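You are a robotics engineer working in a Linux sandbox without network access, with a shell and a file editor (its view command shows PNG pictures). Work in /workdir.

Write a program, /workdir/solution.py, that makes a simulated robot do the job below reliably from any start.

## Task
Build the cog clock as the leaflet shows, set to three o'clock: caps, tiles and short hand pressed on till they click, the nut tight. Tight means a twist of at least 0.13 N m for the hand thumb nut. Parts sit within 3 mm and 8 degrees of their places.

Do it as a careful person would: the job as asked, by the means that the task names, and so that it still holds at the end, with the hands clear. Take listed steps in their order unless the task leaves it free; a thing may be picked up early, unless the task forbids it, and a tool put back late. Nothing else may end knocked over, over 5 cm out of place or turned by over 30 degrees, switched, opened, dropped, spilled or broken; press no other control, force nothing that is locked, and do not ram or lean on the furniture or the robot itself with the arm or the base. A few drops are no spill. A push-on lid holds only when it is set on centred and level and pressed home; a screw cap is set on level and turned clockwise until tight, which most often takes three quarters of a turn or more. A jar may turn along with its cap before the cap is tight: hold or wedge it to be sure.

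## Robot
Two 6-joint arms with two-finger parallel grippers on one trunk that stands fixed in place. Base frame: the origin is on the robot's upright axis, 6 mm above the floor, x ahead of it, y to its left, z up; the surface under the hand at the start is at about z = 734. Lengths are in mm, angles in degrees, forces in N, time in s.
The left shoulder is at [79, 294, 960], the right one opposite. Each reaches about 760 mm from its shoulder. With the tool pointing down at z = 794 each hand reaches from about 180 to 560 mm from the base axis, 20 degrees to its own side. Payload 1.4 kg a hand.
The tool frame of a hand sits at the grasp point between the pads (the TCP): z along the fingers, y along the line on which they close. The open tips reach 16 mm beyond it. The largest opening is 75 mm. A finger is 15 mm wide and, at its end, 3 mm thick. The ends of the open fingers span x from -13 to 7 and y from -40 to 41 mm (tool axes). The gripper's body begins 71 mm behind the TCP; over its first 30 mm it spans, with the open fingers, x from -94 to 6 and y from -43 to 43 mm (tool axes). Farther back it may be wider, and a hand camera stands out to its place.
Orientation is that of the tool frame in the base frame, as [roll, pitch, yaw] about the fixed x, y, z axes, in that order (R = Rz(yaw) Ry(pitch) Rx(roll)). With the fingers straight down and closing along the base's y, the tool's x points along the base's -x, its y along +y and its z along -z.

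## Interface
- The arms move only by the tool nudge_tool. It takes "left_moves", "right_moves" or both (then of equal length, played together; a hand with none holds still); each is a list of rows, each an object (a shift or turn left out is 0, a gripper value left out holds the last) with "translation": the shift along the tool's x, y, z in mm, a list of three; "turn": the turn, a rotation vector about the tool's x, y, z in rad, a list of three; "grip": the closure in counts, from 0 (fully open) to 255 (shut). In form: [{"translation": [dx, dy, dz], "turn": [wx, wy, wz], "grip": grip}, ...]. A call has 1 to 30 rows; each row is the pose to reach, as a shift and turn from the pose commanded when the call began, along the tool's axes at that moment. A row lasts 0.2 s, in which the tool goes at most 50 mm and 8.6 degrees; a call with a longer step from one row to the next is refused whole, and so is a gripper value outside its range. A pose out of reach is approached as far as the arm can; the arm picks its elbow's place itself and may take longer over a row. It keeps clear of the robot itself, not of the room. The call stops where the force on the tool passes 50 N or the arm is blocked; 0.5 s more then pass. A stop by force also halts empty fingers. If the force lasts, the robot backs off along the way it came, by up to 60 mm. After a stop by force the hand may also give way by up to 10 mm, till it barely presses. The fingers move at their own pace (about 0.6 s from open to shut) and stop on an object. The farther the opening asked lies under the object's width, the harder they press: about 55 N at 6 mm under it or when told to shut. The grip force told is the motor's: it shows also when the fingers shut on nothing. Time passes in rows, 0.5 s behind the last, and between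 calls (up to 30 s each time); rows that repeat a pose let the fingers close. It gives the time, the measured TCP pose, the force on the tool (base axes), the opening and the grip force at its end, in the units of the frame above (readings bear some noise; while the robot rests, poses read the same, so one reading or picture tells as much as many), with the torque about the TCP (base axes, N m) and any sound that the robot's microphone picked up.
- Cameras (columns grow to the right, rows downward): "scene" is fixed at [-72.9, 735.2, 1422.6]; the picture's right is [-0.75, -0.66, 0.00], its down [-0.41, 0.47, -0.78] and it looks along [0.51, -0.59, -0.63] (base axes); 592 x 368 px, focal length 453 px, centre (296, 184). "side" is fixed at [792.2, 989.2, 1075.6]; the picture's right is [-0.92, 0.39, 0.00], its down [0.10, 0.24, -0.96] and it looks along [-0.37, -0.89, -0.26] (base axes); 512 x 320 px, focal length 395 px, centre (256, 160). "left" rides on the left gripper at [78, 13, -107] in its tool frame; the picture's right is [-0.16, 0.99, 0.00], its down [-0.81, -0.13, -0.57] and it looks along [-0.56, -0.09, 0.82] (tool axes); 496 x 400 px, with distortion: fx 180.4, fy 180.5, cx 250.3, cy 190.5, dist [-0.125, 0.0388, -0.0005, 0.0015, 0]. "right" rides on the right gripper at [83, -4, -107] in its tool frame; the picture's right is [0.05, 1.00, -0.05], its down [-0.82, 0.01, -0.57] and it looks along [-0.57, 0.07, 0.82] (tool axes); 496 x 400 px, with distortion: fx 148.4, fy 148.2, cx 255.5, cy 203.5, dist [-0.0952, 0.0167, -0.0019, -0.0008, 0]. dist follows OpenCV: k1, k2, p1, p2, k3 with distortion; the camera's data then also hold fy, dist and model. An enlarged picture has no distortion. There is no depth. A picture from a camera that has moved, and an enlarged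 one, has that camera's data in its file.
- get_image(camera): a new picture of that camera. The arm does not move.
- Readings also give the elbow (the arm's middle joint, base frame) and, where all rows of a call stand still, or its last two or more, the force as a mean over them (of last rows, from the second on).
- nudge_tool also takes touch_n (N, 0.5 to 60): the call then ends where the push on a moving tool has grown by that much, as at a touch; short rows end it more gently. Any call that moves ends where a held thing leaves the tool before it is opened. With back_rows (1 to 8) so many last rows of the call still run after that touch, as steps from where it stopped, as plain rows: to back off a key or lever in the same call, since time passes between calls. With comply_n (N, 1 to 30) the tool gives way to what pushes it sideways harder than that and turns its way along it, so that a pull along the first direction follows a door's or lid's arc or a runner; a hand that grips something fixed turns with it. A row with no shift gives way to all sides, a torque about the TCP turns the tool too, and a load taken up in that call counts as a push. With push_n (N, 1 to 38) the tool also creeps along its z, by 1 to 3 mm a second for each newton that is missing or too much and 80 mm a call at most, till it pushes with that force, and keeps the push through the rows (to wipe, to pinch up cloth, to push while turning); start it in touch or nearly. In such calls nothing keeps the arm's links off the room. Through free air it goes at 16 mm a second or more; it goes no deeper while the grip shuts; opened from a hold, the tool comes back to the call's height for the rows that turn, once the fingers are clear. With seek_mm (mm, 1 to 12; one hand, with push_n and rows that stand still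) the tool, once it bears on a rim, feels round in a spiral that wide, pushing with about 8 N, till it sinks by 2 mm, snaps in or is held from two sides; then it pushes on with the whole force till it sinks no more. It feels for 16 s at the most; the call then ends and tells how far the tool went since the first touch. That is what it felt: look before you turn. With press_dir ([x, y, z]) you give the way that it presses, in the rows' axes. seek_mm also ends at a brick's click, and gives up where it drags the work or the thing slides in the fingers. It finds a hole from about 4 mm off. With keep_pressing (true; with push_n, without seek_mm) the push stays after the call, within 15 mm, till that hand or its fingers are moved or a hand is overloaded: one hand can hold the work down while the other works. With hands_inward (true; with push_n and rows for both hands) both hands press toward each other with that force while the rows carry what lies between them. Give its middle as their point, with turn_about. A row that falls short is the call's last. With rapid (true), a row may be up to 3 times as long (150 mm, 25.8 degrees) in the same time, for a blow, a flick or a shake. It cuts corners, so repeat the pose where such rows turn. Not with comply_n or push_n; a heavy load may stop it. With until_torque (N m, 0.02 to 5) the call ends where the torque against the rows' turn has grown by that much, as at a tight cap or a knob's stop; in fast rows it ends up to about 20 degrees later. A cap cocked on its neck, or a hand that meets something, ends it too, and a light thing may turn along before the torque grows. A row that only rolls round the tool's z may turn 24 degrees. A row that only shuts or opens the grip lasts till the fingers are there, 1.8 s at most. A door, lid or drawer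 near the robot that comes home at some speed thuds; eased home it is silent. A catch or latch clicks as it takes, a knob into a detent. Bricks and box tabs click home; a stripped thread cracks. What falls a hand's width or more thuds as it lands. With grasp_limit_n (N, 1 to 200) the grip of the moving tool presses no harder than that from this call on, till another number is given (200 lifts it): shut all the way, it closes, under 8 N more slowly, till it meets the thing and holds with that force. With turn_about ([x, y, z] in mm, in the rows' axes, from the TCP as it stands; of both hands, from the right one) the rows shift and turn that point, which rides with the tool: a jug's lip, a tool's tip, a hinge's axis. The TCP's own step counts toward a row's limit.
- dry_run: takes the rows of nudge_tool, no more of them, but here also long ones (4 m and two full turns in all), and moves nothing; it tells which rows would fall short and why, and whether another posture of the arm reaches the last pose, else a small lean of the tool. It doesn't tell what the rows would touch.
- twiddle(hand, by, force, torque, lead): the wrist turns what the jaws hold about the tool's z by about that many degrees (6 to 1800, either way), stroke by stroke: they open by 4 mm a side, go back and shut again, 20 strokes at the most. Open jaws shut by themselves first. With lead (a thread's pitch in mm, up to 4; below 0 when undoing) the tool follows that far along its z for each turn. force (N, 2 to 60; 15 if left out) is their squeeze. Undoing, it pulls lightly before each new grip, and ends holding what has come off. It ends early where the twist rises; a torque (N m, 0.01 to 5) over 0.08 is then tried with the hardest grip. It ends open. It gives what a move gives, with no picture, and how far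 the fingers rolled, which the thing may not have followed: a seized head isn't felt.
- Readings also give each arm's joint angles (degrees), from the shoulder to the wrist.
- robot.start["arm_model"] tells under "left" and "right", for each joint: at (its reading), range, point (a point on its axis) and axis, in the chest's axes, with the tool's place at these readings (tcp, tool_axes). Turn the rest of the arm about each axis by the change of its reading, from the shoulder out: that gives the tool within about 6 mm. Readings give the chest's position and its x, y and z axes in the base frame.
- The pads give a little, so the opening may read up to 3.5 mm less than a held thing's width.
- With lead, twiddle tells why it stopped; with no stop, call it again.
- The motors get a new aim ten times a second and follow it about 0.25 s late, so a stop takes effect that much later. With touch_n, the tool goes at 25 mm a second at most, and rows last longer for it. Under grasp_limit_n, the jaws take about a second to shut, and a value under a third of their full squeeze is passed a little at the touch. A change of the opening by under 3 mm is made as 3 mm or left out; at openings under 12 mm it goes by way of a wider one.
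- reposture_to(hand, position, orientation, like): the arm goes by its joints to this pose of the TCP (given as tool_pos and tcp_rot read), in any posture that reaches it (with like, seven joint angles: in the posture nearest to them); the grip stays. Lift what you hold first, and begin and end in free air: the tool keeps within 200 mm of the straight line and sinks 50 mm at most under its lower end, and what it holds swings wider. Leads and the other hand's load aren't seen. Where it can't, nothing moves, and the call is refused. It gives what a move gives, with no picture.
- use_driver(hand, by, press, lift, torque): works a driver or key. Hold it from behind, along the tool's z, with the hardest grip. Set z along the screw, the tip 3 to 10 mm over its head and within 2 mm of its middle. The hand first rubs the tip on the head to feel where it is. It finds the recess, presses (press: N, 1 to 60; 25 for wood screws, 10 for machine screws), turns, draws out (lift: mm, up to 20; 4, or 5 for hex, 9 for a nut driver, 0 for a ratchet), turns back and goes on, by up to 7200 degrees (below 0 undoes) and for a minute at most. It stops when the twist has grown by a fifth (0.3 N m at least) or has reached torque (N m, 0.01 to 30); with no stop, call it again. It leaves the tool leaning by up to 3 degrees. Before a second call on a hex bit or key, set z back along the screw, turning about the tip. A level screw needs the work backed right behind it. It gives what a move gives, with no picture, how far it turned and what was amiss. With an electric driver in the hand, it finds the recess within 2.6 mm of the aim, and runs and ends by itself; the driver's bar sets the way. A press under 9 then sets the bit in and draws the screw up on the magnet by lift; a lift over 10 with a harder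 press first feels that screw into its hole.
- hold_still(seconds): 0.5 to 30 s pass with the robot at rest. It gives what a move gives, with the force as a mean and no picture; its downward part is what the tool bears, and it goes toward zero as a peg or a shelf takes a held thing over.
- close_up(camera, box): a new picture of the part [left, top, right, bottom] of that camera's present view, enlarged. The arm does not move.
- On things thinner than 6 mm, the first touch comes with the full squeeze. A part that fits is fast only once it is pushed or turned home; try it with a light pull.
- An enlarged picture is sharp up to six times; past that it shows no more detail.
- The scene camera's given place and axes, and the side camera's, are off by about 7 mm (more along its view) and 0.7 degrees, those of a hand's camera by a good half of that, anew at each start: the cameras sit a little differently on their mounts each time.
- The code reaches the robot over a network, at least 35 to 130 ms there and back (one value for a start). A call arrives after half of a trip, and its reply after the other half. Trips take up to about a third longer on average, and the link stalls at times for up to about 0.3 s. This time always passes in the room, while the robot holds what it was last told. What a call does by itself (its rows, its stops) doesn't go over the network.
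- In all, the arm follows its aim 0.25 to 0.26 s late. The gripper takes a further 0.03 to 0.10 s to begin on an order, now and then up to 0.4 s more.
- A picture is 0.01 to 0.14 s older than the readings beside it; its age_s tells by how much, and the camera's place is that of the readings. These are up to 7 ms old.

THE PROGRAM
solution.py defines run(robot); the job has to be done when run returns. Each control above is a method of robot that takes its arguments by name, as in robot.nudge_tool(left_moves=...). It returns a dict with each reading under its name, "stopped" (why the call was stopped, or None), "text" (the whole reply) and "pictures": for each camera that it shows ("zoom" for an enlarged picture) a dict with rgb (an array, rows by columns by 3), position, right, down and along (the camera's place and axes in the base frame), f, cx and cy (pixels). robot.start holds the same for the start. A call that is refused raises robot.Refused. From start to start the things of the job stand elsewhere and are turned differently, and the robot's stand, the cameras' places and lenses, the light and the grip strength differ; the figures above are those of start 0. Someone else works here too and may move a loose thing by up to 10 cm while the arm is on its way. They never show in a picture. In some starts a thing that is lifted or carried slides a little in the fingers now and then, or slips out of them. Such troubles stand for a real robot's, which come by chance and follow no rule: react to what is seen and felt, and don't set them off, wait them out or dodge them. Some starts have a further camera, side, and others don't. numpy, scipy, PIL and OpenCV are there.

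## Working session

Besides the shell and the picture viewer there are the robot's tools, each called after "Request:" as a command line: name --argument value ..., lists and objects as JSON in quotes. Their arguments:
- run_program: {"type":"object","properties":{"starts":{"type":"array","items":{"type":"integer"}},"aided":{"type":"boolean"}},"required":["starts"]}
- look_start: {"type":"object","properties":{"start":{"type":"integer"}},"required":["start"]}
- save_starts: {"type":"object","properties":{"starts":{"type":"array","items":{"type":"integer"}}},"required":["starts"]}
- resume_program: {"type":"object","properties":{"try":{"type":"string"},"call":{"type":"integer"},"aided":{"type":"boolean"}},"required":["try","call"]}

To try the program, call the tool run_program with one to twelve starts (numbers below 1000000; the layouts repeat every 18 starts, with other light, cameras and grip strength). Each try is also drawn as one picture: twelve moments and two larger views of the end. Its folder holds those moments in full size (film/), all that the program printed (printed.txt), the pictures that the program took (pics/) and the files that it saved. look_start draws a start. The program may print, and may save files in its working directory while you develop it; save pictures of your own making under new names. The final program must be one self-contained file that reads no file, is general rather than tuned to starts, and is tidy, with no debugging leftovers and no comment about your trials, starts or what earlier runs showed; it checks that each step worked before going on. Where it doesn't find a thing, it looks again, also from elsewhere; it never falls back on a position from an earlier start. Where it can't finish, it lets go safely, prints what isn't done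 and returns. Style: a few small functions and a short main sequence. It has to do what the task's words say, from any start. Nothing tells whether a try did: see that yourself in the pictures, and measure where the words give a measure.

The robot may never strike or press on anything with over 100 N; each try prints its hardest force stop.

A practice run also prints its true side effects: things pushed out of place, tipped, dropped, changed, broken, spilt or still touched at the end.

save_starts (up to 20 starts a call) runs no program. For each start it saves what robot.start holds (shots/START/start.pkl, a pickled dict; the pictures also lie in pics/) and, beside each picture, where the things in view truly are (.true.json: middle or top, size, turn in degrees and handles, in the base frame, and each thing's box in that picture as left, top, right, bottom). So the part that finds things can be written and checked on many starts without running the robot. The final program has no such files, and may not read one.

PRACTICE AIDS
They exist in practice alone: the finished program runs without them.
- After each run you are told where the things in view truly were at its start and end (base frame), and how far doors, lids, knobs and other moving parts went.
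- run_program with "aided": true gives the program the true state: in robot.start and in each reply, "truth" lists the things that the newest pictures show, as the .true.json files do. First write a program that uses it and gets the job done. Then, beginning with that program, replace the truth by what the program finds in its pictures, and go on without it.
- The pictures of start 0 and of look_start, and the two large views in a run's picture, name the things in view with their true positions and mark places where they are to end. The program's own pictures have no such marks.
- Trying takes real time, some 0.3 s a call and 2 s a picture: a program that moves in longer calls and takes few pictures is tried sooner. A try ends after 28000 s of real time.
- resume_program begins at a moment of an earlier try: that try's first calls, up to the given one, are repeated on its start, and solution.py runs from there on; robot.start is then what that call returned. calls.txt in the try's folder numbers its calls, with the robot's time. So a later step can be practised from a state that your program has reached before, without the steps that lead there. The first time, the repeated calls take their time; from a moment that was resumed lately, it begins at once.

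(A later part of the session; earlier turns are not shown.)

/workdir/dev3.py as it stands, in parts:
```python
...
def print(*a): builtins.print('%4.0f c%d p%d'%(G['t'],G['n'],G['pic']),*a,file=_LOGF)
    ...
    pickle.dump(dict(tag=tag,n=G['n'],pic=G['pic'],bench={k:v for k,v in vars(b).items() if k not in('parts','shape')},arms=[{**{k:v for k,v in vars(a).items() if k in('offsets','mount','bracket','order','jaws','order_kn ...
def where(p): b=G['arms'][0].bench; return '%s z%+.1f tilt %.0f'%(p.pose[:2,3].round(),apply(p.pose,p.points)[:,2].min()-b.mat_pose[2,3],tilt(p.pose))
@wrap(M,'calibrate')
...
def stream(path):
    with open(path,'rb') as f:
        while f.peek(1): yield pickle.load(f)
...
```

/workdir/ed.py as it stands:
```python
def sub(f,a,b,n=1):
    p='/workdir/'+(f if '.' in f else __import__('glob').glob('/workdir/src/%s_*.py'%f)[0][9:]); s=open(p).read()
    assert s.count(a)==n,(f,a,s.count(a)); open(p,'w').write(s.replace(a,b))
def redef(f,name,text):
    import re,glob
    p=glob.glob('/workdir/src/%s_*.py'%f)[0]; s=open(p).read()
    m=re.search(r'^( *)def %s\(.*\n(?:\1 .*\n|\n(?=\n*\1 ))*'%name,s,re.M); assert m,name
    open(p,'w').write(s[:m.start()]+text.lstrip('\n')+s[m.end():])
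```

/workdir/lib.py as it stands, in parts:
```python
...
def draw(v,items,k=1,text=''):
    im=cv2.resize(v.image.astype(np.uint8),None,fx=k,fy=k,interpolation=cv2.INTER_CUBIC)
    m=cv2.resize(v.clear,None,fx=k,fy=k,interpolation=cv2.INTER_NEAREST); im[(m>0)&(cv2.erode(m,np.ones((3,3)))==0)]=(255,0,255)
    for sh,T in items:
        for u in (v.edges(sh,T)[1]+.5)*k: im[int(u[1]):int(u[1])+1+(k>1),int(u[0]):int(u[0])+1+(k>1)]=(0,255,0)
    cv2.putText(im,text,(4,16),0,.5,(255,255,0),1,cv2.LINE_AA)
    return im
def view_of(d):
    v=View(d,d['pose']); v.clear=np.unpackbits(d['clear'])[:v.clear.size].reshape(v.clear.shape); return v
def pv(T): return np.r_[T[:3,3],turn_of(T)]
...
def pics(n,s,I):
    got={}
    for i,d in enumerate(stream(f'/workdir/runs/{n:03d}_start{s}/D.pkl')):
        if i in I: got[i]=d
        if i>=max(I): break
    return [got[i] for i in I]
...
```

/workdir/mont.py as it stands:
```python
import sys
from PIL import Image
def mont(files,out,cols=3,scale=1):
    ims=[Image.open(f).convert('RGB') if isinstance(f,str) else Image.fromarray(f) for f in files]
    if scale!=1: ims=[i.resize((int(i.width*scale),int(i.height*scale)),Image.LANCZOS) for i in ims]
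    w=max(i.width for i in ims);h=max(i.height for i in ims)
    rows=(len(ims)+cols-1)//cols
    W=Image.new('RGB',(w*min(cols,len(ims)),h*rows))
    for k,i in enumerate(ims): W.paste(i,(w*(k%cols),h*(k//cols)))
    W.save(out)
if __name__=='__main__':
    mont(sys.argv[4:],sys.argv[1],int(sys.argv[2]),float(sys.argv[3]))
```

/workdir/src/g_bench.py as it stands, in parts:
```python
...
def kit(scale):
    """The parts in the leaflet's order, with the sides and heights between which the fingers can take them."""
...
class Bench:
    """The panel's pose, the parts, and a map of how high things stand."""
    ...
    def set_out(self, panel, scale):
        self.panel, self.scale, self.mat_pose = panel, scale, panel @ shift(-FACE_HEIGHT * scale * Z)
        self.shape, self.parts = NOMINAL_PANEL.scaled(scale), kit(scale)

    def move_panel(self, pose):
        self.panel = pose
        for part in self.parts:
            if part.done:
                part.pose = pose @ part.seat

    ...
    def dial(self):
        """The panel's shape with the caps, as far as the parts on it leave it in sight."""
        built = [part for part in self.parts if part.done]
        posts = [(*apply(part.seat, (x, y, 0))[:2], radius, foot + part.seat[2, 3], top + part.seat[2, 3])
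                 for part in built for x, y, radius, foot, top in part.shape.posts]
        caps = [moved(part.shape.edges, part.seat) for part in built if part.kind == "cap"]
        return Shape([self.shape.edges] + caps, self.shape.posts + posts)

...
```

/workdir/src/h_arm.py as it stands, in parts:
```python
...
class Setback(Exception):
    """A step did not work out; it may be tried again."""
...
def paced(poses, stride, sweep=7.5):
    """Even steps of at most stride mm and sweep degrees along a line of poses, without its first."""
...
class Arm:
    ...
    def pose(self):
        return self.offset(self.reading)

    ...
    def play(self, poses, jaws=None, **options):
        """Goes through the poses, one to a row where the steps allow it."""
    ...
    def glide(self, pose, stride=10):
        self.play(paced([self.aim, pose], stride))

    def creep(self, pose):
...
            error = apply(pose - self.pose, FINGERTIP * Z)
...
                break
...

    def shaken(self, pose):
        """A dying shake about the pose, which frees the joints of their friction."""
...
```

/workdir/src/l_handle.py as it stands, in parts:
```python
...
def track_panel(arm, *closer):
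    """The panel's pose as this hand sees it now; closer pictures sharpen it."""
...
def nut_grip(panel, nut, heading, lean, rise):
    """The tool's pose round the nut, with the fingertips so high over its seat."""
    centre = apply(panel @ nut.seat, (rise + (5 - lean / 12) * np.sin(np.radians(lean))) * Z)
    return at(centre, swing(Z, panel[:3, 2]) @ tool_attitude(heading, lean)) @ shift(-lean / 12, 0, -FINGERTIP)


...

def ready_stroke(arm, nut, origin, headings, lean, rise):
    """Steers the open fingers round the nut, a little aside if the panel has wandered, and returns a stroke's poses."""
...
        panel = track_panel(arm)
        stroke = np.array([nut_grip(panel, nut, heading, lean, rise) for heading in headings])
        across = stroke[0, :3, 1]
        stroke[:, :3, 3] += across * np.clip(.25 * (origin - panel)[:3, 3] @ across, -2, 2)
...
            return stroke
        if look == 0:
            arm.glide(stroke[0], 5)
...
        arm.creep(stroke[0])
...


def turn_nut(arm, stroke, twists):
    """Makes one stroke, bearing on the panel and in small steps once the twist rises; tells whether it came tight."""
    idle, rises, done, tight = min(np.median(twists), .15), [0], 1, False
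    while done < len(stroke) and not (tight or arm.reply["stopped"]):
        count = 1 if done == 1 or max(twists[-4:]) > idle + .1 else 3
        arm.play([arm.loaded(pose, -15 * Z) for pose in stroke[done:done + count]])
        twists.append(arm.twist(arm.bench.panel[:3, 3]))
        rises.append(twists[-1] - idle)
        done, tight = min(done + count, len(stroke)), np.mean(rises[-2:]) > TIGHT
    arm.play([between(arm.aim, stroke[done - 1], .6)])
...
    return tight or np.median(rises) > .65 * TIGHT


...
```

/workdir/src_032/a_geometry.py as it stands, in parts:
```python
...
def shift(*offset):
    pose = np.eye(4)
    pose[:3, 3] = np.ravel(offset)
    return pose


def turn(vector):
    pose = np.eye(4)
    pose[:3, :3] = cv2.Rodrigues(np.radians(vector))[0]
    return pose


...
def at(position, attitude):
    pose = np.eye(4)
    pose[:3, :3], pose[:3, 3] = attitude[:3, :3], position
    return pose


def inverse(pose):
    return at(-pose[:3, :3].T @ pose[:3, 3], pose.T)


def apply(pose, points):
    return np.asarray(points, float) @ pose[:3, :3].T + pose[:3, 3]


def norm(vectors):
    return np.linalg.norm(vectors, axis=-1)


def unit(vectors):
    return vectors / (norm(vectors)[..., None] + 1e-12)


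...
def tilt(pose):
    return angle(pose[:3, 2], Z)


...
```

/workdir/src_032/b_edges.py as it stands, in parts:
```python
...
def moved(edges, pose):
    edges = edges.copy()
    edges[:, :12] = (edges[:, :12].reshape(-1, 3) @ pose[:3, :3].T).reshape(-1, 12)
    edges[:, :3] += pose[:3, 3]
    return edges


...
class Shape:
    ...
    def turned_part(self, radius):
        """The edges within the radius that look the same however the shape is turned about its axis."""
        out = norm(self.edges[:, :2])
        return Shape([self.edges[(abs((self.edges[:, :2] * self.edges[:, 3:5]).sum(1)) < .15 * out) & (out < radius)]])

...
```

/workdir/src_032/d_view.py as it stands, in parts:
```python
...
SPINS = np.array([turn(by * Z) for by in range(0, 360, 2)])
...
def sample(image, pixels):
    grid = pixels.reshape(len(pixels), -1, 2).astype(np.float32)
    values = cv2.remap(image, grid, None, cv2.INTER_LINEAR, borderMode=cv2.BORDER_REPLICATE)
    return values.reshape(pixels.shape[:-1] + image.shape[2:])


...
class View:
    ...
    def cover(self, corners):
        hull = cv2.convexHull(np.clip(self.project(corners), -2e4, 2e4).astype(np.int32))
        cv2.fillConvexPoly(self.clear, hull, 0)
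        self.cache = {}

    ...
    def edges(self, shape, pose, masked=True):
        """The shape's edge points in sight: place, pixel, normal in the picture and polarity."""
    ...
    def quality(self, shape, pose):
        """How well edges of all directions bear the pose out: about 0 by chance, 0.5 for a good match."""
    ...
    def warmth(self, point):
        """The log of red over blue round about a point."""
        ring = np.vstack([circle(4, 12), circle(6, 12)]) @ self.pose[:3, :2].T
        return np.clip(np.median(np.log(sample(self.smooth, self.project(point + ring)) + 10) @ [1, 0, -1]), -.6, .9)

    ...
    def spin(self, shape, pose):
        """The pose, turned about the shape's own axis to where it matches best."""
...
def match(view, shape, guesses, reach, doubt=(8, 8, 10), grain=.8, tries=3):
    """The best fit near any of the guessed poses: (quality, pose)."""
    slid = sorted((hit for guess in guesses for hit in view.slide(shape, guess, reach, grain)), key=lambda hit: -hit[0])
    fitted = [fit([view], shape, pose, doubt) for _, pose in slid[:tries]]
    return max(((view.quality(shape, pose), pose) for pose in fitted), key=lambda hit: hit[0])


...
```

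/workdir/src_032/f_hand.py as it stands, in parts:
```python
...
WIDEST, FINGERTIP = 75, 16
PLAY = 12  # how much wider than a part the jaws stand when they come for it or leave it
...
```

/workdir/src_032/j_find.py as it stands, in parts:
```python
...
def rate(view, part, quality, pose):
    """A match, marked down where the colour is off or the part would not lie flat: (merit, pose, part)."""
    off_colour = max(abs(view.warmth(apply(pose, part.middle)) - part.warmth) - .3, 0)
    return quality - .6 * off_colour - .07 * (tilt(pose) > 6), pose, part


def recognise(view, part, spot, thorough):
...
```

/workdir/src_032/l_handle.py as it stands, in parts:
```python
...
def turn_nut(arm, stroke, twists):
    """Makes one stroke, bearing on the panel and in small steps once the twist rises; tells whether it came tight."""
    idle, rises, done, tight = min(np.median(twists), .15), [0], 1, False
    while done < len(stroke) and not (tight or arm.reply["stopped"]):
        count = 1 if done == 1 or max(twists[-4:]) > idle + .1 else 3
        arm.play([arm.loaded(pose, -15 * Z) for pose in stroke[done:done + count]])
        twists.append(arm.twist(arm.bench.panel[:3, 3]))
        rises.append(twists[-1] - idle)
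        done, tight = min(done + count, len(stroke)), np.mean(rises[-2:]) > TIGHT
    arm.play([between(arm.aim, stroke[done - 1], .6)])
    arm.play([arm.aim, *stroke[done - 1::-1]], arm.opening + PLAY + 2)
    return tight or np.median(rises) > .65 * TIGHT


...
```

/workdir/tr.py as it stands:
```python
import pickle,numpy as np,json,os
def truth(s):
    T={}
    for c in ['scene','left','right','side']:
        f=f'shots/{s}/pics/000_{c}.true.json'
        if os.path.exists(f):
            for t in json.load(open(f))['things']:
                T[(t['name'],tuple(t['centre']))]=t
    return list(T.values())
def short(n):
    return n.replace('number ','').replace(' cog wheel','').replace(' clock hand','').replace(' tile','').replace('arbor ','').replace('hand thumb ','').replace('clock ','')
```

```bash
cd /workdir && cat > e33.py <<'E'
from ed import *
redef('h','creep','''
    def creep(self, pose):
        """Makes up, a little at a time, for what the fingertips fall short of the pose, unless they are held back."""
        for _ in range(8):
            error = apply(pose - self.pose, FINGERTIP * Z)
            if norm(error) < 1.2 or norm(self.force) > 18:
                break
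            self.play([shift(unit(error) * min(.6 * norm(error), 1.3)) @ self.aim])
''')
redef('l','ready_stroke','''
def ready_stroke(arm, nut, origin, headings, lean, rise):
    """Steers the open fingers round the nut, a little aside if the panel has wandered, and returns a stroke's poses."""
    for look in range(7):
        panel = track_panel(arm)
        stroke = np.array([nut_grip(panel, nut, heading, lean, rise) for heading in headings])
        across = stroke[0, :3, 1]
        stroke[:, :3, 3] += across * np.clip(.25 * (origin - panel)[:3, 3] @ across, -2, 2)
        error = norm(apply(arm.pose - stroke[0], FINGERTIP * Z))
        if error < 1.4 + .15 * look:
            return stroke
        if look == 0:
            arm.glide(stroke[0], 5)
        elif error > 4:
            arm.play(paced([arm.aim, shift(14 * Z) @ arm.pose, shift(14 * Z) @ stroke[0], stroke[0]], 5))
        arm.creep(stroke[0])
    raise Setback("the fingers do not get round the nut")
''')
sub('l','''arm.play([arm.aim, *stroke[done - 1::-1]], arm.opening + PLAY + 2)''','''arm.play([arm.aim, *stroke[done - 1::-1], stroke[0], stroke[0]], arm.opening + PLAY + 2)''')
E
python e33.py; cat sh.py; python sh.py 32 40 74 240 402 433 89 287 322 324
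```

```text
from lib import *
import sys
I=[int(a) for a in sys.argv[3:]]
mont([draw(view_of(d),[],text=f"{i} {d['tag']} t{d['t']:.0f}") for i,d in zip(I,pics(int(sys.argv[1]),sys.argv[2],I))],'v/a.png',4,.7 if len(I)>2 else 1)
```

View /workdir/v/a.png

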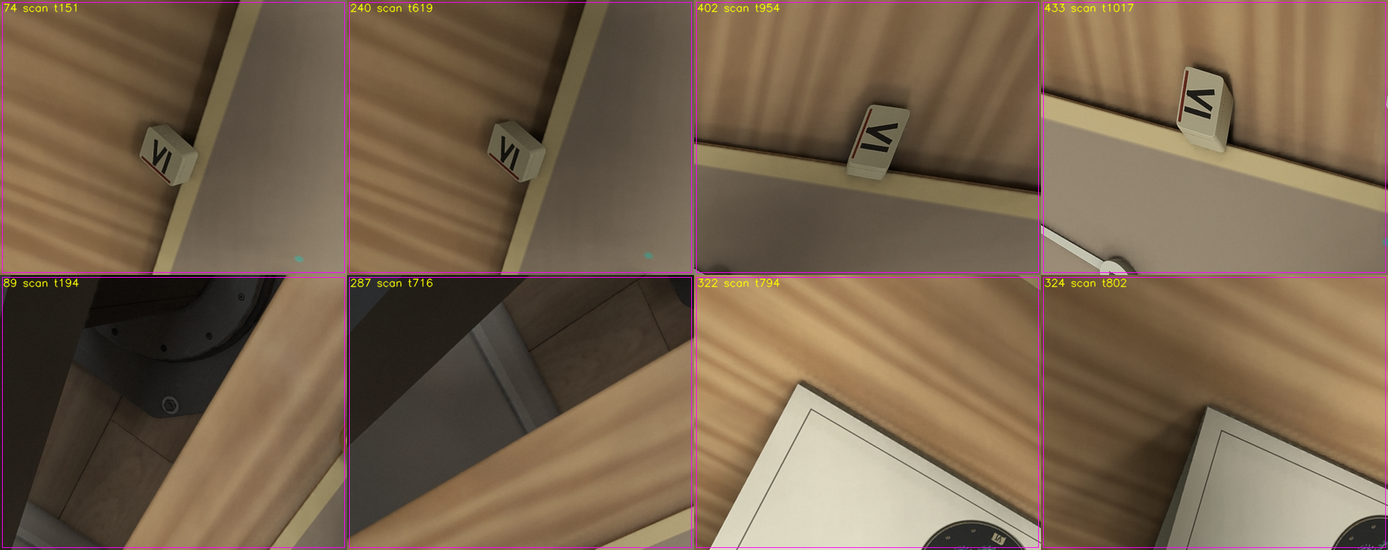

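```bash
cd /workdir && cat > an31.py <<'E'
from lib import *
import time
for i,d in zip((74,240,351,402,433,434,436,89,287,322,324),pics(32,40,[74,240,351,402,433,434,436,89,287,322,324])):
    v=view_of(d); part=kit(d['scale'])[10]; t=time.time()
    m,P,_=recognise(v,part,d['centre'],True)
    print(i,'merit %.2f q %.2f'%(m,v.quality(part.shape,P)),'warm %.2f'%v.warmth(apply(P,part.middle)),pv(P).round(),'tilt %.0f'%tilt(P),'n',len(v.edges(part.shape,P)[0]),'%.1fs'%(time.time()-t),'eye',v.pose[:3,3].round(),d['centre'].round())
E
python an31.py
```

```text
74 merit 0.20 q 0.33 warm 0.53 [ 385. -315.  748.   -5. -119.  131.] tilt 85 n 113 1.0s eye [ 239. -276. 1044.] [ 400. -317.  761.]
240 merit 0.15 q 0.29 warm 0.53 [ 385. -317.  750.   -4. -118.  131.] tilt 84 n 113 1.0s eye [ 236. -274. 1041.] [ 401. -319.  761.]
351 merit 0.15 q 0.28 warm 0.52 [ 387. -316.  750.   62.  -66.   69.] tilt 84 n 113 1.0s eye [ 237. -274. 1044.] [ 400. -317.  761.]
402 merit 0.17 q 0.24 warm 0.29 [ 414. -333.  746.  -65.   74.   66.] tilt 92 n 113 1.0s eye [ 410. -338. 1018.] [ 420. -324.  761.]
433 merit 0.55 q 0.62 warm 0.24 [ 415. -317.  750.   23.  -26.   82.] tilt 32 n 170 1.1s eye [ 258. -318. 1040.] [ 406. -323.  761.]
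434 merit 0.13 q 0.25 warm 0.50 [ 428. -326.  756.  -64.   68.  -73.] tilt 85 n 98 0.9s eye [ 399. -265.  910.] [ 415. -319.  755.]
436 merit 0.15 q 0.24 warm 0.45 [ 396. -331.  770.   68.   64.   68.] tilt 86 n 104 1.2s eye [ 367. -317. 1043.] [ 389. -324.  761.]
89 merit 0.36 q 0.43 warm 0.39 [204.   9. 767.  -6. -85.  -2.] tilt 86 n 112 1.1s eye [ 234.  105. 1042.] [195.  16. 761.]
287 merit 0.33 q 0.40 warm 0.17 [192. -96. 770. -67. -61.  68.] tilt 84 n 113 1.0s eye [ 236.   93. 1029.] [185. -83. 761.]
322 merit 0.36 q 0.43 warm 0.13 [ 649. -237.  770.    2.   46.  -16.] tilt 46 n 113 1.0s eye [ 412. -166. 1019.] [ 644. -224.  761.]
324 merit 0.33 q 0.40 warm 0.17 [ 667. -261.  756.  -64.   70.   67.] tilt 88 n 113 1.0s eye [ 486. -254.  996.] [ 652. -256.  761.]
```

```bash
cd /workdir && grep -E " id .* tilt ([2-9][0-9]|1[0-9][0-9]) " runs/02[039]_start*/log.txt runs/032_start*/log.txt | sed 's/runs.//;s/_start/ /;s/.log.txt://' | tr -s ' ' | cut -c1-120
```

```text
020 2 128 c97 p64 id copper cog [362. 138.] z-10.9 tilt 21 ( copper cog 0.48 nut 0.37 )
020 2 255 c181 p105 id copper cog [361. 138.] z-13.3 tilt 21 ( copper cog 0.32 copper cog 0.31 )
020 5 547 c355 p213 id tile XII [ 215. -355.] z-13.9 tilt 91 ( tile XII 0.54 tile XII 0.20 )
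020 6 482 c392 p236 id cap at 12 [312. 15.] z-3.4 tilt 174 ( cap at 12 0.33 cap at 12 0.30 )
020 6 496 c395 p237 id cap at 12 [318. 15.] z-12.7 tilt 88 ( cap at 12 0.39 tile III 0.18 )
020 6 508 c398 p238 id cap at 12 [317. 13.] z-15.7 tilt 87 ( cap at 12 0.34 cap at 12 0.32 )
020 8 474 c371 p197 id tile VI [ 581. -315.] z-13.2 tilt 90 ( tile VI 0.45 nut 0.10 )
020 8 493 c373 p198 id tile VI [ 589. -319.] z-11.1 tilt 90 ( tile VI 0.48 tile VI 0.48 )
020 8 514 c386 p201 id tile VI [406. -65.] z-2.8 tilt 90 ( tile VI 0.44 tile VI 0.17 )
020 8 526 c389 p202 id tile VI [408. -67.] z+0.7 tilt 91 ( tile VI 0.50 tile VI 0.29 )
020 8 529 c391 p203 id tile VI [409. -66.] z+0.4 tilt 92 ( tile VI 0.52 long hand 0.20 )
023 16 119 c84 p54 id tile VI [292. 35.] z-9.0 tilt 31 ( tile VI 0.60 tile VI 0.39 )
023 16 351 c280 p178 id gold cog [276. 411.] z-13.2 tilt 21 ( gold cog 0.46 gold cog 0.17 )
023 16 360 c282 p179 id gold cog [272. 412.] z-13.5 tilt 20 ( gold cog 0.40 gold cog 0.40 )
023 16 536 c414 p227 id tile VI [289. 36.] z-9.4 tilt 30 ( tile VI 0.58 tile VI 0.51 )
023 17 80 c62 p37 id cap at 12 [ 552. -228.] z-14.9 tilt 177 ( cap at 12 0.43 cap at 12 0.34 )
023 2 132 c97 p64 id copper cog [362. 139.] z-11.0 tilt 21 ( copper cog 0.47 nut 0.38 )
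023 2 242 c169 p100 id copper cog [361. 137.] z-12.8 tilt 21 ( copper cog 0.33 copper cog 0.33 )
023 4 146 c93 p60 id copper cog [281. 205.] z-12.0 tilt 22 ( copper cog 0.50 nut 0.33 )
023 4 313 c202 p132 id copper cog [279. 204.] z-11.1 tilt 22 ( copper cog 0.42 copper cog 0.41 )
023 5 539 c375 p190 id tile XII [ 222. -353.] z-12.5 tilt 88 ( tile XII 0.55 tile XII 0.16 )
023 5 545 c377 p191 id tile XII [ 222. -351.] z-12.7 tilt 89 ( tile XII 0.40 tile XII 0.40 )
023 5 563 c389 p194 id tile XII [ 277. -123.] z-4.3 tilt 83 ( tile XII 0.46 tile XII 0.20 )
023 5 574 c392 p195 id tile XII [ 280. -118.] z+0.9 tilt 90 ( tile XII 0.54 short hand 0.20 )
023 5 586 c395 p196 id tile XII [ 279. -113.] z-2.9 tilt 91 ( tile XII 0.56 tile XII 0.21 )
023 5 590 c397 p197 id tile XII [ 278. -112.] z-2.6 tilt 91 ( tile XII 0.57 short hand 0.21 )
023 8 482 c368 p193 id tile VI [ 582. -314.] z-13.6 tilt 90 ( tile VI 0.49 nut 0.11 )
023 8 500 c370 p194 id tile VI [ 589. -319.] z-11.0 tilt 90 ( tile VI 0.48 tile VI 0.48 )
023 8 522 c384 p197 id tile VI [403. -44.] z-2.0 tilt 90 ( tile VI 0.50 tile VI 0.16 )
023 8 533 c387 p198 id tile VI [405. -47.] z+0.0 tilt 92 ( tile VI 0.48 tile VI 0.27 )
023 8 537 c389 p199 id tile VI [405. -47.] z+0.7 tilt 93 ( tile VI 0.52 tile VI 0.20 )
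029 1 97 c66 p40 id cap at 8 [ 590. -199.] z+7.1 tilt 143 ( cap at 8 0.33 cap at 8 0.33 )
029 2 132 c98 p65 id copper cog [361. 138.] z-11.0 tilt 21 ( copper cog 0.46 nut 0.37 )
029 2 226 c160 p100 id copper cog [360. 136.] z-13.4 tilt 21 ( copper cog 0.32 copper cog 0.32 )
029 3 168 c122 p85 id tile XII [ 446. -249.] z-12.4 tilt 22 ( tile XII 0.61 tile III 0.25 )
029 3 610 c437 p232 id tile XII [ 447. -249.] z-13.9 tilt 21 ( tile XII 0.51 tile XII 0.22 )
029 6 498 c394 p243 id cap at 12 [320. 12.] z-10.8 tilt 90 ( cap at 12 0.41 cap at 12 0.23 )
029 6 513 c398 p245 id cap at 12 [319. 12.] z-10.7 tilt 91 ( cap at 12 0.44 cap at 12 0.20 )
029 6 520 c400 p246 id cap at 12 [319. 11.] z-10.3 tilt 91 ( cap at 12 0.34 cap at 12 0.30 )
029 8 491 c373 p197 id tile VI [ 582. -313.] z-13.3 tilt 90 ( tile VI 0.48 nut 0.11 )
029 8 508 c375 p198 id tile VI [ 590. -318.] z-11.1 tilt 90 ( tile VI 0.50 tile VI 0.50 )
029 8 529 c389 p201 id tile VI [405. -63.] z-3.3 tilt 90 ( tile VI 0.43 tile III 0.13 )
029 8 541 c392 p202 id tile VI [408. -66.] z+1.3 tilt 90 ( tile VI 0.50 long hand 0.19 )
029 9 514 c380 p193 id tile VI [ 422. -299.] z-11.4 tilt 42 ( tile VI 0.56 tile VI 0.18 )
029 9 524 c382 p194 id tile VI [ 423. -300.] z-13.4 tilt 42 ( tile VI 0.54 tile III 0.32 )
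032 38 142 c98 p65 id copper cog [362. 138.] z-11.6 tilt 21 ( copper cog 0.47 nut 0.36 )
032 38 262 c172 p103 id copper cog [361. 138.] z-15.1 tilt 21 ( copper cog 0.48 nut 0.39 )
032 38 274 c177 p106 id copper cog [362. 140.] z-15.1 tilt 21 ( copper cog 0.47 nut 0.37 )
032 40 114 c82 p52 id copper cog [280. 202.] z-14.8 tilt 22 ( copper cog 0.43 copper cog 0.21 )
032 40 194 c131 p89 id tile VI [204. 9.] z-1.3 tilt 86 ( tile VI 0.36 tile III 0.17 )
032 40 288 c198 p124 id copper cog [280. 203.] z-12.2 tilt 22 ( copper cog 0.41 copper cog 0.41 )
032 40 716 c491 p287 id tile VI [192. -96.] z+5.1 tilt 84 ( tile VI 0.33 tile III 0.20 )
032 40 794 c535 p322 id tile VI [ 649. -237.] z+4.7 tilt 46 ( tile VI 0.36 tile XII 0.11 )
032 40 802 c538 p324 id tile VI [ 667. -261.] z-12.1 tilt 88 ( tile VI 0.33 tile VI 0.17 )
032 401017 c669 p433 id tile VI [ 415. -317.] z-11.8 tilt 32 ( tile VI 0.55 tile III 0.22 )
032 41 551 c385 p198 id tile XII [ 221. -352.] z-12.6 tilt 88 ( tile XII 0.54 tile XII 0.19 )
032 41 557 c387 p199 id tile XII [ 211. -354.] z-12.7 tilt 91 ( tile XII 0.34 tile XII 0.34 )
032 41 561 c389 p200 id tile XII [ 211. -353.] z-12.4 tilt 91 ( tile XII 0.33 tile XII 0.33 )
032 41 565 c391 p201 id tile XII [ 211. -353.] z-12.3 tilt 91 ( tile XII 0.35 tile XII 0.35 )
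032 41 590 c405 p203 id tile XII [297. 119.] z+0.5 tilt 179 ( tile XII 0.58 tile XII 0.26 )
032 41 594 c407 p204 id tile XII [299. 120.] z-0.0 tilt 179 ( tile XII 0.32 tile XII 0.21 )
032 44 500 c368 p192 id tile VI [ 569. -308.] z-12.2 tilt 34 ( tile VI 0.49 tile VI 0.18 )
032 44 513 c370 p193 id tile VI [ 571. -309.] z-12.8 tilt 34 ( tile VI 0.36 tile VI 0.27 )
032 47 89 c63 p37 id short hand [ 604. -262.] z-15.2 tilt 22 ( short hand 0.55 short hand 0.33 )
032 47 653 c449 p203 id short hand [ 601. -261.] z-16.9 tilt 21 ( short hand 0.56 short hand 0.33 )
032 50 78 c53 p28 id tile IX [ 367. -236.] z-12.3 tilt 37 ( tile IX 0.61 tile IX 0.39 )
032 50 514 c380 p187 id tile IX [ 367. -235.] z-13.9 tilt 37 ( tile IX 0.59 tile IX 0.42 )
032 52 336 c254 p156 id tile VI [292. 56.] z+4.7 tilt 89 ( tile VI 0.33 tile III 0.19 )
032 52 371 c274 p171 id gold cog [276. 412.] z-13.2 tilt 21 ( gold cog 0.48 gold cog 0.18 )
032 52 381 c276 p172 id gold cog [272. 413.] z-13.7 tilt 20 ( gold cog 0.43 gold cog 0.43 )
032 52 604 c429 p226 id tile VI [292. 37.] z-8.7 tilt 36 ( tile VI 0.58 tile VI 0.35 )
032 52 618 c432 p227 id tile VI [292. 41.] z-12.4 tilt 36 ( tile VI 0.45 tile VI 0.27 )
032 9 533 c384 p195 id tile VI [ 423. -300.] z-12.1 tilt 43 ( tile VI 0.56 tile III 0.25 )
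032 9 544 c386 p196 id tile VI [ 423. -300.] z-13.5 tilt 43 ( tile VI 0.54 tile III 0.31 )
```

```bash
cd /workdir && cat > e34.py <<'E'
from ed import *
redef('j','attitudes','''
def attitudes(part, thorough):
    """Ways in which the part may lie, grouped by slant; a cog's or a hand's turn about its own axis is found later."""
    upright = [SPINS[::9] if part.kind == "tile" else SPINS[:1]]
    if not thorough:
        return upright
    if part.hub:
        return upright + [SPINS[::20] @ turn(by * X) for by in (11, 24)]
    if part.kind == "tile":
        return upright + [SPINS[::9] @ turn(180 * X)] + [
            np.vstack([SPINS[::6] @ turn(by * axis) for axis in (X, Y, -X, -Y)]) for by in (18, 33, 48, 90)]
    return upright + [SPINS[::9] @ turn(by * X) for by in (30, 60, 90, 135, 180)[:3 if part.kind == "nut" else 5]]
''')
redef('j','recognise','''
def recognise(view, part, spot, thorough):
    hits = []
    for group in attitudes(part, thorough):
        guesses = [at(spot, attitude) @ shift(-part.middle) for attitude in group]
        if part.hub:
            hubs = [match(view, part.hub, [guess], 30, (1, 1, 6), tries=1 if thorough else 2)[1] for guess in guesses]
            guesses = [view.spin(part.shape, hub) for hub in hubs]
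        doubt, tries = ((8, 8, 10), 4) if thorough else ((.7, 8, 10), 1 if part.hub else 3)
        hits.append(rate(view, part, *match(view, part.shape, guesses, 2 if part.hub else 22, doubt, .7, tries)))
    return max(hits, key=lambda hit: hit[0])
''')
E
python e34.py; python an31.py
```

```text
74 merit 0.54 q 0.61 warm 0.29 [ 414. -317.  748.   24.  -27.   81.] tilt 33 n 170 2.0s eye [ 239. -276. 1044.] [ 400. -317.  761.]
240 merit 0.53 q 0.60 warm 0.29 [ 415. -320.  748.   23.  -26.   82.] tilt 31 n 170 2.0s eye [ 236. -274. 1041.] [ 401. -319.  761.]
351 merit 0.53 q 0.60 warm 0.29 [ 414. -318.  748.   23.  -26.   82.] tilt 32 n 170 2.0s eye [ 237. -274. 1044.] [ 400. -317.  761.]
402 merit 0.56 q 0.63 warm 0.26 [ 416. -318.  750.   23.  -26.   82.] tilt 32 n 159 2.0s eye [ 410. -338. 1018.] [ 420. -324.  761.]
433 merit 0.55 q 0.62 warm 0.24 [ 415. -317.  750.   23.  -26.   82.] tilt 31 n 170 1.9s eye [ 258. -318. 1040.] [ 406. -323.  761.]
434 merit 0.13 q 0.25 warm 0.50 [ 428. -329.  759. -123.   -3. -128.] tilt 88 n 96 1.7s eye [ 399. -265.  910.] [ 415. -319.  755.]
436 merit 0.10 q 0.19 warm 0.45 [ 395. -331.  773.  -67.   73.  -75.] tilt 89 n 104 1.8s eye [ 367. -317. 1043.] [ 389. -324.  761.]
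89 merit 0.30 q 0.37 warm 0.38 [205.  12. 769.  64. -70. -75.] tilt 86 n 113 1.8s eye [ 234.  105. 1042.] [195.  16. 761.]
287 merit 0.31 q 0.38 warm 0.17 [192. -96. 769.  -4. -84.  -4.] tilt 84 n 113 1.7s eye [ 236.   93. 1029.] [185. -83. 761.]
322 merit 0.21 q 0.28 warm 0.13 [ 653. -235.  766.  -38.   37. -102.] tilt 45 n 113 1.7s eye [ 412. -166. 1019.] [ 644. -224.  761.]
324 merit 0.23 q 0.30 warm 0.16 [ 660. -253.  779.  -65.   69.   65.] tilt 88 n 113 1.8s eye [ 486. -254.  996.] [ 652. -256.  761.]
```

```bash
cd /workdir && cat > an32.py <<'E'
from lib import *
import re,random
from multiprocessing import Pool
cv2.setNumThreads(1)
def one(s):
    I=sorted({int(p) for p in re.findall(r' p(\d+)   no ',open(f'runs/032_start{s}/log.txt').read())}); random.seed(s); I=sorted(random.sample(I,min(len(I),30 if s==40 else 9))); out=[]
    for i,d in zip(I,pics(32,s,I)):
        v=view_of(d); K=kit(d['scale'])
        for k in (6,10,15):
            m,P,_=recognise(v,K[k],d['centre'],True); out.append((round(m,2),K[k].name,s,i,round(tilt(P))))
    return out
R=sum(Pool(2).map(one,[40,0,9,38,41,44,47,48,49,50,51,52],1),[])
for n in ('cap','tile','nut'): print(len(R)//3,[(float(r[0]),*r[2:]) for r in sorted(R,reverse=True) if r[1].startswith(n)][:8])
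E
time python an32.py
```

```text
129 [(0.42, 40, 341, 5), (0.41, 40, 419, 2), (0.24, 40, 377, 26), (0.24, 38, 104, 62), (0.2, 52, 71, 100), (0.2, 0, 52, 59), (0.19, 9, 77, 101), (0.19, 0, 28, 97)]
129 [(0.43, 40, 232, 80), (0.41, 0, 243, 32), (0.34, 40, 383, 174), (0.33, 38, 28, 86), (0.32, 0, 52, 87), (0.31, 44, 71, 86), (0.3, 44, 82, 85), (0.29, 51, 42, 39)]
129 [(0.37, 40, 419, 5), (0.28, 38, 104, 24), (0.26, 0, 243, 89), (0.25, 40, 341, 2), (0.24, 40, 309, 4), (0.22, 41, 40, 85), (0.21, 48, 42, 83), (0.21, 40, 377, 6)]
real	2m58.616s
user	5m40.090s
sys	0m0.978s
```

```bash
cd /workdir && f(){ grep -B$3 -A$4 "$2" runs/032_start$1/log.txt | cut -c1-150 | tr -s ' '; echo; }; f 0 "missed the long" 6 8; f 50 "panel is not" 12 8; f 50 "long hand does not" 5 3
```

```text
 708 c490 p216 confirm 0.30 [0.5 0. 0.4] tilt 1 yaw -0.1
 708 c490 p216 PART long hand
 708 c490 p216 plan left lean 50/50 j4 40 STAGED cost 10.3
 715 c492 p217 id long hand [719. 172.] z-10.6 tilt 1 ( long hand 0.43 long hand 0.43 )
 720 c496 p217 creep [-1. 1.6 -0.1] 3 [ 0.5 -0.3 -0.1] F [ 8.5 -0.2 -3.5]
 722 c497 p217 ! nudge_tool stopped in row 1 (left hand): the held thing left the tool; the commanded pose is now the measured one
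 725 c499 p217 Trying again: the fingers have missed the long hand.
 725 c499 p217 search long hand [718.6 172. 738.5]
 729 c504 p219 id long hand [730. 163.] z-9.0 tilt 0 ( long hand 0.61 nut 0.23 )
 729 c504 p219 plan left lean 50/50 j4 33 STAGED cost 34.7
 734 c506 p220 id long hand [730. 162.] z-10.6 tilt 1 ( long hand 0.47 long hand 0.46 )
 739 c511 p220 creep [-0. 1.1 0.2] 4 [1. 0.7 2.8] F [ 0.9 -0.9 0.6]
 742 c514 p221 held 0.34 0.36 vis 1.0 open 16.9/10.0 16.2/46.8 [-0.7 -0.4 -0.5 -0.6 0. -0.1]
 742 c514 p221 seatcost inf j4 46
 752 c518 p221 set down long hand [419. 22.3 750.4]

 648 c474 p218 set down tile XII [410.8 -45.8 764.8]
 648 c474 p218 plan left lean 25/25 j4 89 direct cost 2.1
 658 c477 p219 id tile XII [412. -49.] z+0.5 tilt 1 ( tile XII 0.58 tile XII 0.58 )
 662 c481 p219 creep [0. 1.3 1.8] 3 [-0.5 0.3 -0.6] F [ 2.7 -2.3 0.1]
 666 c484 p220 held 0.59 vis 1.0 open 28.9/15.4 28.6/53.8 [-0.2 0. -0.1 0.2 -0.3 -0.5]
 666 c484 p220 seatcost 2.9 j4 42
 670 c487 p222 panel 0.10 [-5.3 3.4 13.2]
 670 c487 p222 seat 0.49 0.10 [ 25.4 -10.3 12.4 -5. 1.4 -13.6] F [ 5.7 -1.6 10.4]
 677 c489 p223 held vis 0.4 open 28.9/15.4 28.6/53.7 [0. 0. 0. 0. 0. 0.]
 677 c490 p224 panel 0.21 [ 4.8 -1.5 -13.2]
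 677 c490 p224 seat 0.00 0.21 [-27.1 -4.7 6.3 3.2 -1.1 12.9] F [-6.6 2.4 -0.2]
 684 c493 p226 panel 0.10 [0. 0. 0.]
 684 c493 p226 Trying again: the panel is not to be made out.
 695 c497 p226 set down tile XII [431.9 -4.3 766.2]
 695 c497 p226 plan left lean 30/30 j4 100 direct cost 2.6
 698 c499 p227 id tile XII [433. -4.] z+1.2 tilt 1 ( tile XII 0.57 tile XII 0.57 )
 702 c503 p227 creep [-1. 1.7 1.5] 3 [-0. -0.3 0.4] F [-1. 0.3 -2.7]
 705 c506 p228 held 0.55 vis 1.0 open 28.9/14.7 28.6/55.5 [-0.1 0. 0.1 0.1 -0.1 -0.4]
 705 c506 p228 seatcost 2.6 j4 56
 709 c509 p230 seat 0.49 0.34 [-0.6 -3.3 16.1 -0.8 -0.3 -0.7] F [-4.9 1.7 1.3]
 713 c511 p231 held vis 0.2 open 28.9/14.7 28.6/54.9 [0. 0. 0. 0. 0. 0.]

 837 c584 p260 seat 0.21 0.53 [-2.6 2.6 20. 1. 1.1 5. ] F [ 8.6 -3.1 1.6]
 841 c586 p261 held 0.24 0.24 vis 1.0 open 16.6/14.7 16.6/52.0 [ 0. -0.4 0. 0.9 0.3 2.8]
 841 c587 p262 seat 0.24 0.48 [ 0.5 -0.4 11.7 -0.2 0.7 -2.6] F [-7.1 2.2 -1.2]
 845 c590 p264 seat 0.21 0.49 [ 1.6 -0.5 6.7 -0.3 0.4 1.1] F [-4.9 2.1 -1.1]
 849 c592 p265 held 0.13 0.14 vis 1.0 open 16.6/14.7 16.6/52.3 [0. 0. 0. 0. 0. 0.]
 849 c592 p265 Trying again: the long hand does not sit right in the fingers.
 858 c596 p265 set down long hand [400.9 414.4 764.3]
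 858 c596 p265 plan left lean 10/10 j4 110 direct cost 0.1
 861 c598 p266 id long hand [400. 415.] z-0.7 tilt 0 ( long hand 0.50 long hand 0.50 )
--
 877 c609 p270 held 0.20 0.12 vis 1.0 open 16.8/15.9 16.6/51.2 [-0. 0.3 -0. -1. 0. -4.6]
 877 c610 p271 seat 0.20 0.51 [ 0.2 1.1 10.8 0.2 0.1 4.4] F [ 0. 0.7 -0.3]
 881 c612 p272 held 0.14 0.16 vis 1.0 open 16.8/15.9 16.6/51.0 [-0. 0. 0. 0. 0.2 -0.2]
 881 c613 p273 seat 0.14 0.49 [0.7 0.2 6.7 0.1 0.3 0.7] F [-2.8 0.9 0.1]
 885 c615 p274 held 0.10 0.19 vis 1.0 open 16.8/15.9 16.6/51.7 [0. 0. 0. 0. 0. 0.]
 885 c615 p274 Trying again: the long hand does not sit right in the fingers.
 895 c619 p274 set down long hand [402.2 413.7 764.3]
 895 c619 p274 plan left lean 10/10 j4 110 direct cost 0.1
 898 c621 p275 id long hand [405. 415.] z-4.5 tilt 3 ( long hand 0.50 long hand 0.48 )
```

```bash
cd /workdir && cat > an33.py <<'E'
from lib import *
def bench_of(d):
    b=Bench(); b.set_out(d['panel'],d['scale'])
    for p,x in zip(b.parts,d['done']): p.done=x
    b.move_panel(d['panel']); return b
if __name__=='__main__':
    ims=[]
    for i,d in zip((222,224,226),pics(32,50,[222,224,226])): ims.append(draw(view_of(d),[(bench_of(d).dial(),d['panel'])],text=str(i)))
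    for i,d in zip((261,265,274),pics(32,50,[261,265,274])): ims.append(draw(view_of(d),[(kit(d['scale'])[14].shape,d['tool']@d['hold'])],text=str(i)))
    for i,d in zip((341,419),pics(32,40,[341,419])): ims.append(draw(view_of(d),[],text=str(i)))
    mont(ims,'v/a.png',4,.8)
E
python an33.py
```

```text
(no output)
```

View /workdir/v/a.png

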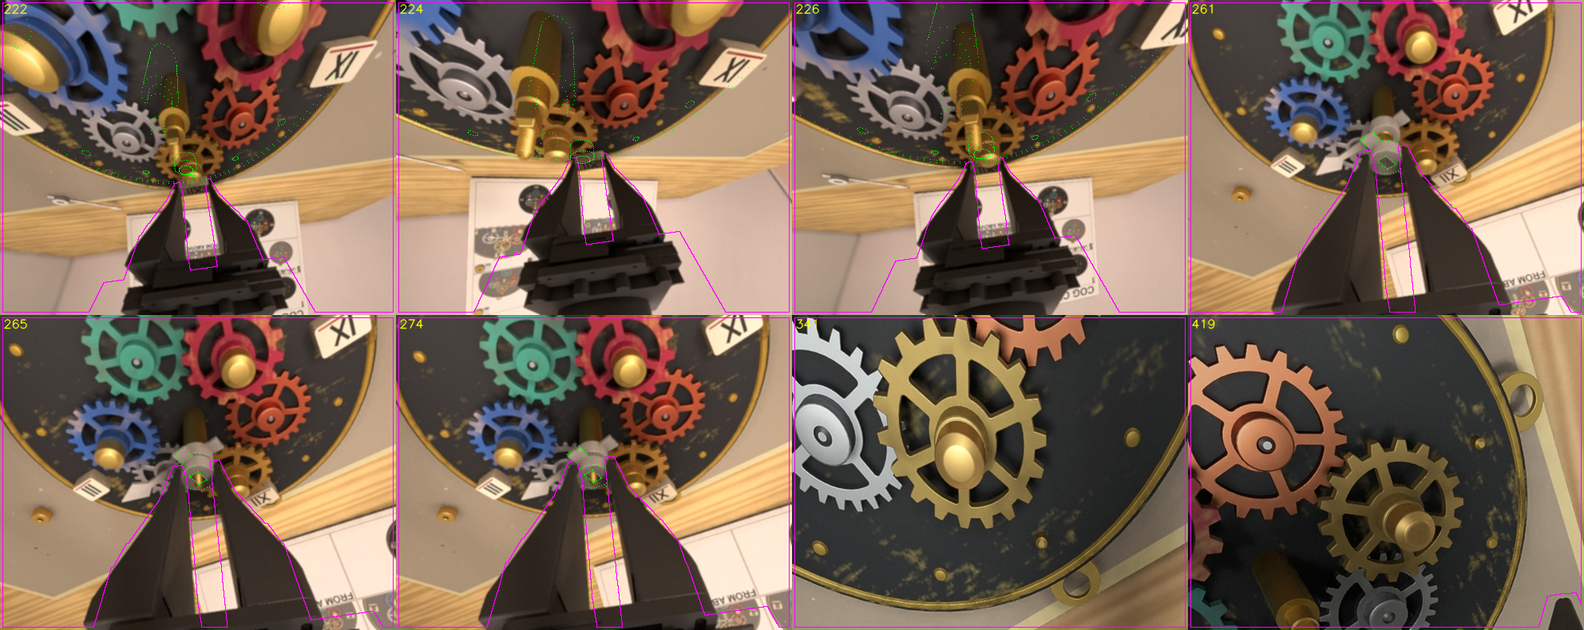

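```bash
cd /workdir && f(){ grep -B$3 -A$4 "$2" runs/032_start$1/log.txt | cut -c1-150 | tr -s ' '; echo; }; f 41 "does not sit" 4 0; f 48 "does not sit" 5 0; f 52 "does not sit" 5 0
cat > an34.py <<'E'
from an33 import *
from multiprocessing import Pool
cv2.setNumThreads(1)
def dial2(b,hubs):
    s=b.dial(); ex=[moved(p.shape.edges[::2],p.seat) for p in b.parts if p.done and p.kind=='tile']
    if hubs: ex+=[moved(p.shape.turned_part(10).edges[::2],p.seat) for p in b.parts if p.done and p.kind=='cog']
    return Shape([s.edges]+ex,s.posts)
def one(s):
    out=[]
    for i,d in enumerate(stream(f'runs/032_start{s}/D.pkl')):
        if d['tag']!='track_panel' or (d['done'][-1] and i%5): continue
        b=bench_of(d); v=view_of(d)
        if d['part']: v.cover(apply(d['tool']@d['hold'],[p for p in b.parts if p.name==d['part']][0].points))
        R=[match(v,sh,[b.panel@turn(by*Z) for by in(-2,0,2)],10,(1.5,1.5,4),tries=1) for sh in(b.dial(),dial2(b,0),dial2(b,1))]
        tip=apply(d['tool'],16*Z)
        out.append((s,i,d['part'],[r[0] for r in R],[apply(inverse(r[1]),tip)-apply(inverse(R[0][1]),tip) for r in R[1:]],sum(d['done'])))
    return out
if __name__=='__main__':
    R=sum(Pool(2).map(one,[40,0,9,38,41,44,47,48,49,50,51,52],1),[]); pickle.dump(R,open('an34.pkl','wb'))
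    for lo,hi in((1,10),(10,13),(13,17)):
        S=[r for r in R if lo<=r[5]<hi]; print(lo,len(S),np.percentile([r[3] for r in S],[1,10,50],axis=0).T.ravel(),'shift',np.median([r[4] for r in S],0).ravel(),np.percentile(norm(np.array([r[4] for r in S])),[50,95],axis=0).T.ravel())
    for r in sorted(R,key=lambda r:min(r[3]))[:14]: print(r[0],r[1],r[2],np.array(r[3]),norm(np.array(r[4])))
E
time python an34.py
```

```text
 678 c457 p217 plan left lean 15/15 j4 45 direct cost 1.1
 690 c460 p218 id short hand [ 334. -160.] z+2.3 tilt 0 ( short hand 0.56 short hand 0.56 )
 694 c464 p218 creep [-1.8 -0.1 2.8] 3 [-0.5 0.2 0.6] F [-1.9 3.8 -1.3]
 698 c467 p219 held 0.10 0.13 vis 1.0 open 15.2/11.6 14.5/51.2 [0. 0. 0. 0. 0. 0.]
 698 c467 p219 Trying again: the short hand does not sit right in the fingers.

 442 c325 p173 set down cap at 12 [ 305.7 -117.2 754.6]
 442 c325 p173 plan left lean 15/15 j4 75 direct cost 0.2
 452 c328 p174 id cap at 12 [ 306. -121.] z+2.5 tilt 1 ( cap at 12 0.50 cap at 12 0.50 )
 457 c332 p174 creep [-2.2 1.4 2.9] 3 [ 0.2 0.4 -0.1] F [ 2.6 -4.5 -1.1]
 460 c335 p175 held 0.10 0.28 vis 1.0 open 14.8/15.3 14.4/50.9 [0. 0. 0. 0. 0. 0.]
 460 c335 p175 Trying again: the cap at 12 does not sit right in the fingers.

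 414 c303 p185 PART cap at 4
 414 c303 p185 plan left lean 10/10 j4 54 direct cost 2.2
 419 c305 p186 id cap at 4 [ 318. -135.] z+2.3 tilt 1 ( cap at 4 0.48 cap at 4 0.48 )
 425 c310 p186 creep [-0.6 0.4 2.4] 4 [ 1.2 -0.2 0.6] F [ 1.4 -4.6 0.3]
 428 c313 p187 held 0.10 0.31 vis 1.0 open 15.2/13.5 14.6/45.6 [0. 0. 0. 0. 0. 0.]
 428 c313 p187 Trying again: the cap at 4 does not sit right in the fingers.

1 448 [0.25 0.37 0.42 0.25 0.37 0.42 0.35 0.38 0.43] shift [0.   0.   0.   0.03 0.04 0.07] [0.   0.   0.13 0.36]
10 136 [0.06 0.3  0.36 0.08 0.29 0.37 0.14 0.3  0.37] shift [ 0.   -0.01  0.01  0.01 -0.02  0.13] [0.08 1.97 0.21 1.47]
13 312 [0.36 0.39 0.44 0.4  0.43 0.48 0.39 0.43 0.47] shift [-0.03  0.09  0.03 -0.01  0.09  0.06] [0.13 0.25 0.15 0.28]
50 226 tile XII [ 0.02 -0.    0.33] [15.56 11.87]
50 222 tile XII [0.04 0.13 0.13] [14.04 14.03]
50 224 tile XII [0.1  0.06 0.04] [1.18 1.16]
47 118 red cog [0.08 0.08 0.48] [0.   6.78]
47 82 silver cog [0.1  0.1  0.33] [0.   6.11]
47 158 cap at 12 [0.1  0.1  0.12] [0.   0.46]
47 198 tile XII [0.22 0.15 0.15] [4.19 4.21]
40 464 tile XII [0.45 0.16 0.3 ] [3.01 1.2 ]
47 104 blue cog [0.18 0.18 0.4 ] [0.   3.41]
50 237 None [0.18 0.22 0.25] [2.96 4.9 ]
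9 219 tile XII [0.2  0.49 0.19] [3.23 1.02]
47 200 tile XII [0.26 0.21 0.27] [1.19 1.49]
47 142 cap at 4 [0.22 0.22 0.43] [0.   2.42]
0 200 tile XII [0.32 0.23 0.29] [0.01 0.34]
real	5m10.055s
user	9m45.858s
sys	0m7.782s
```

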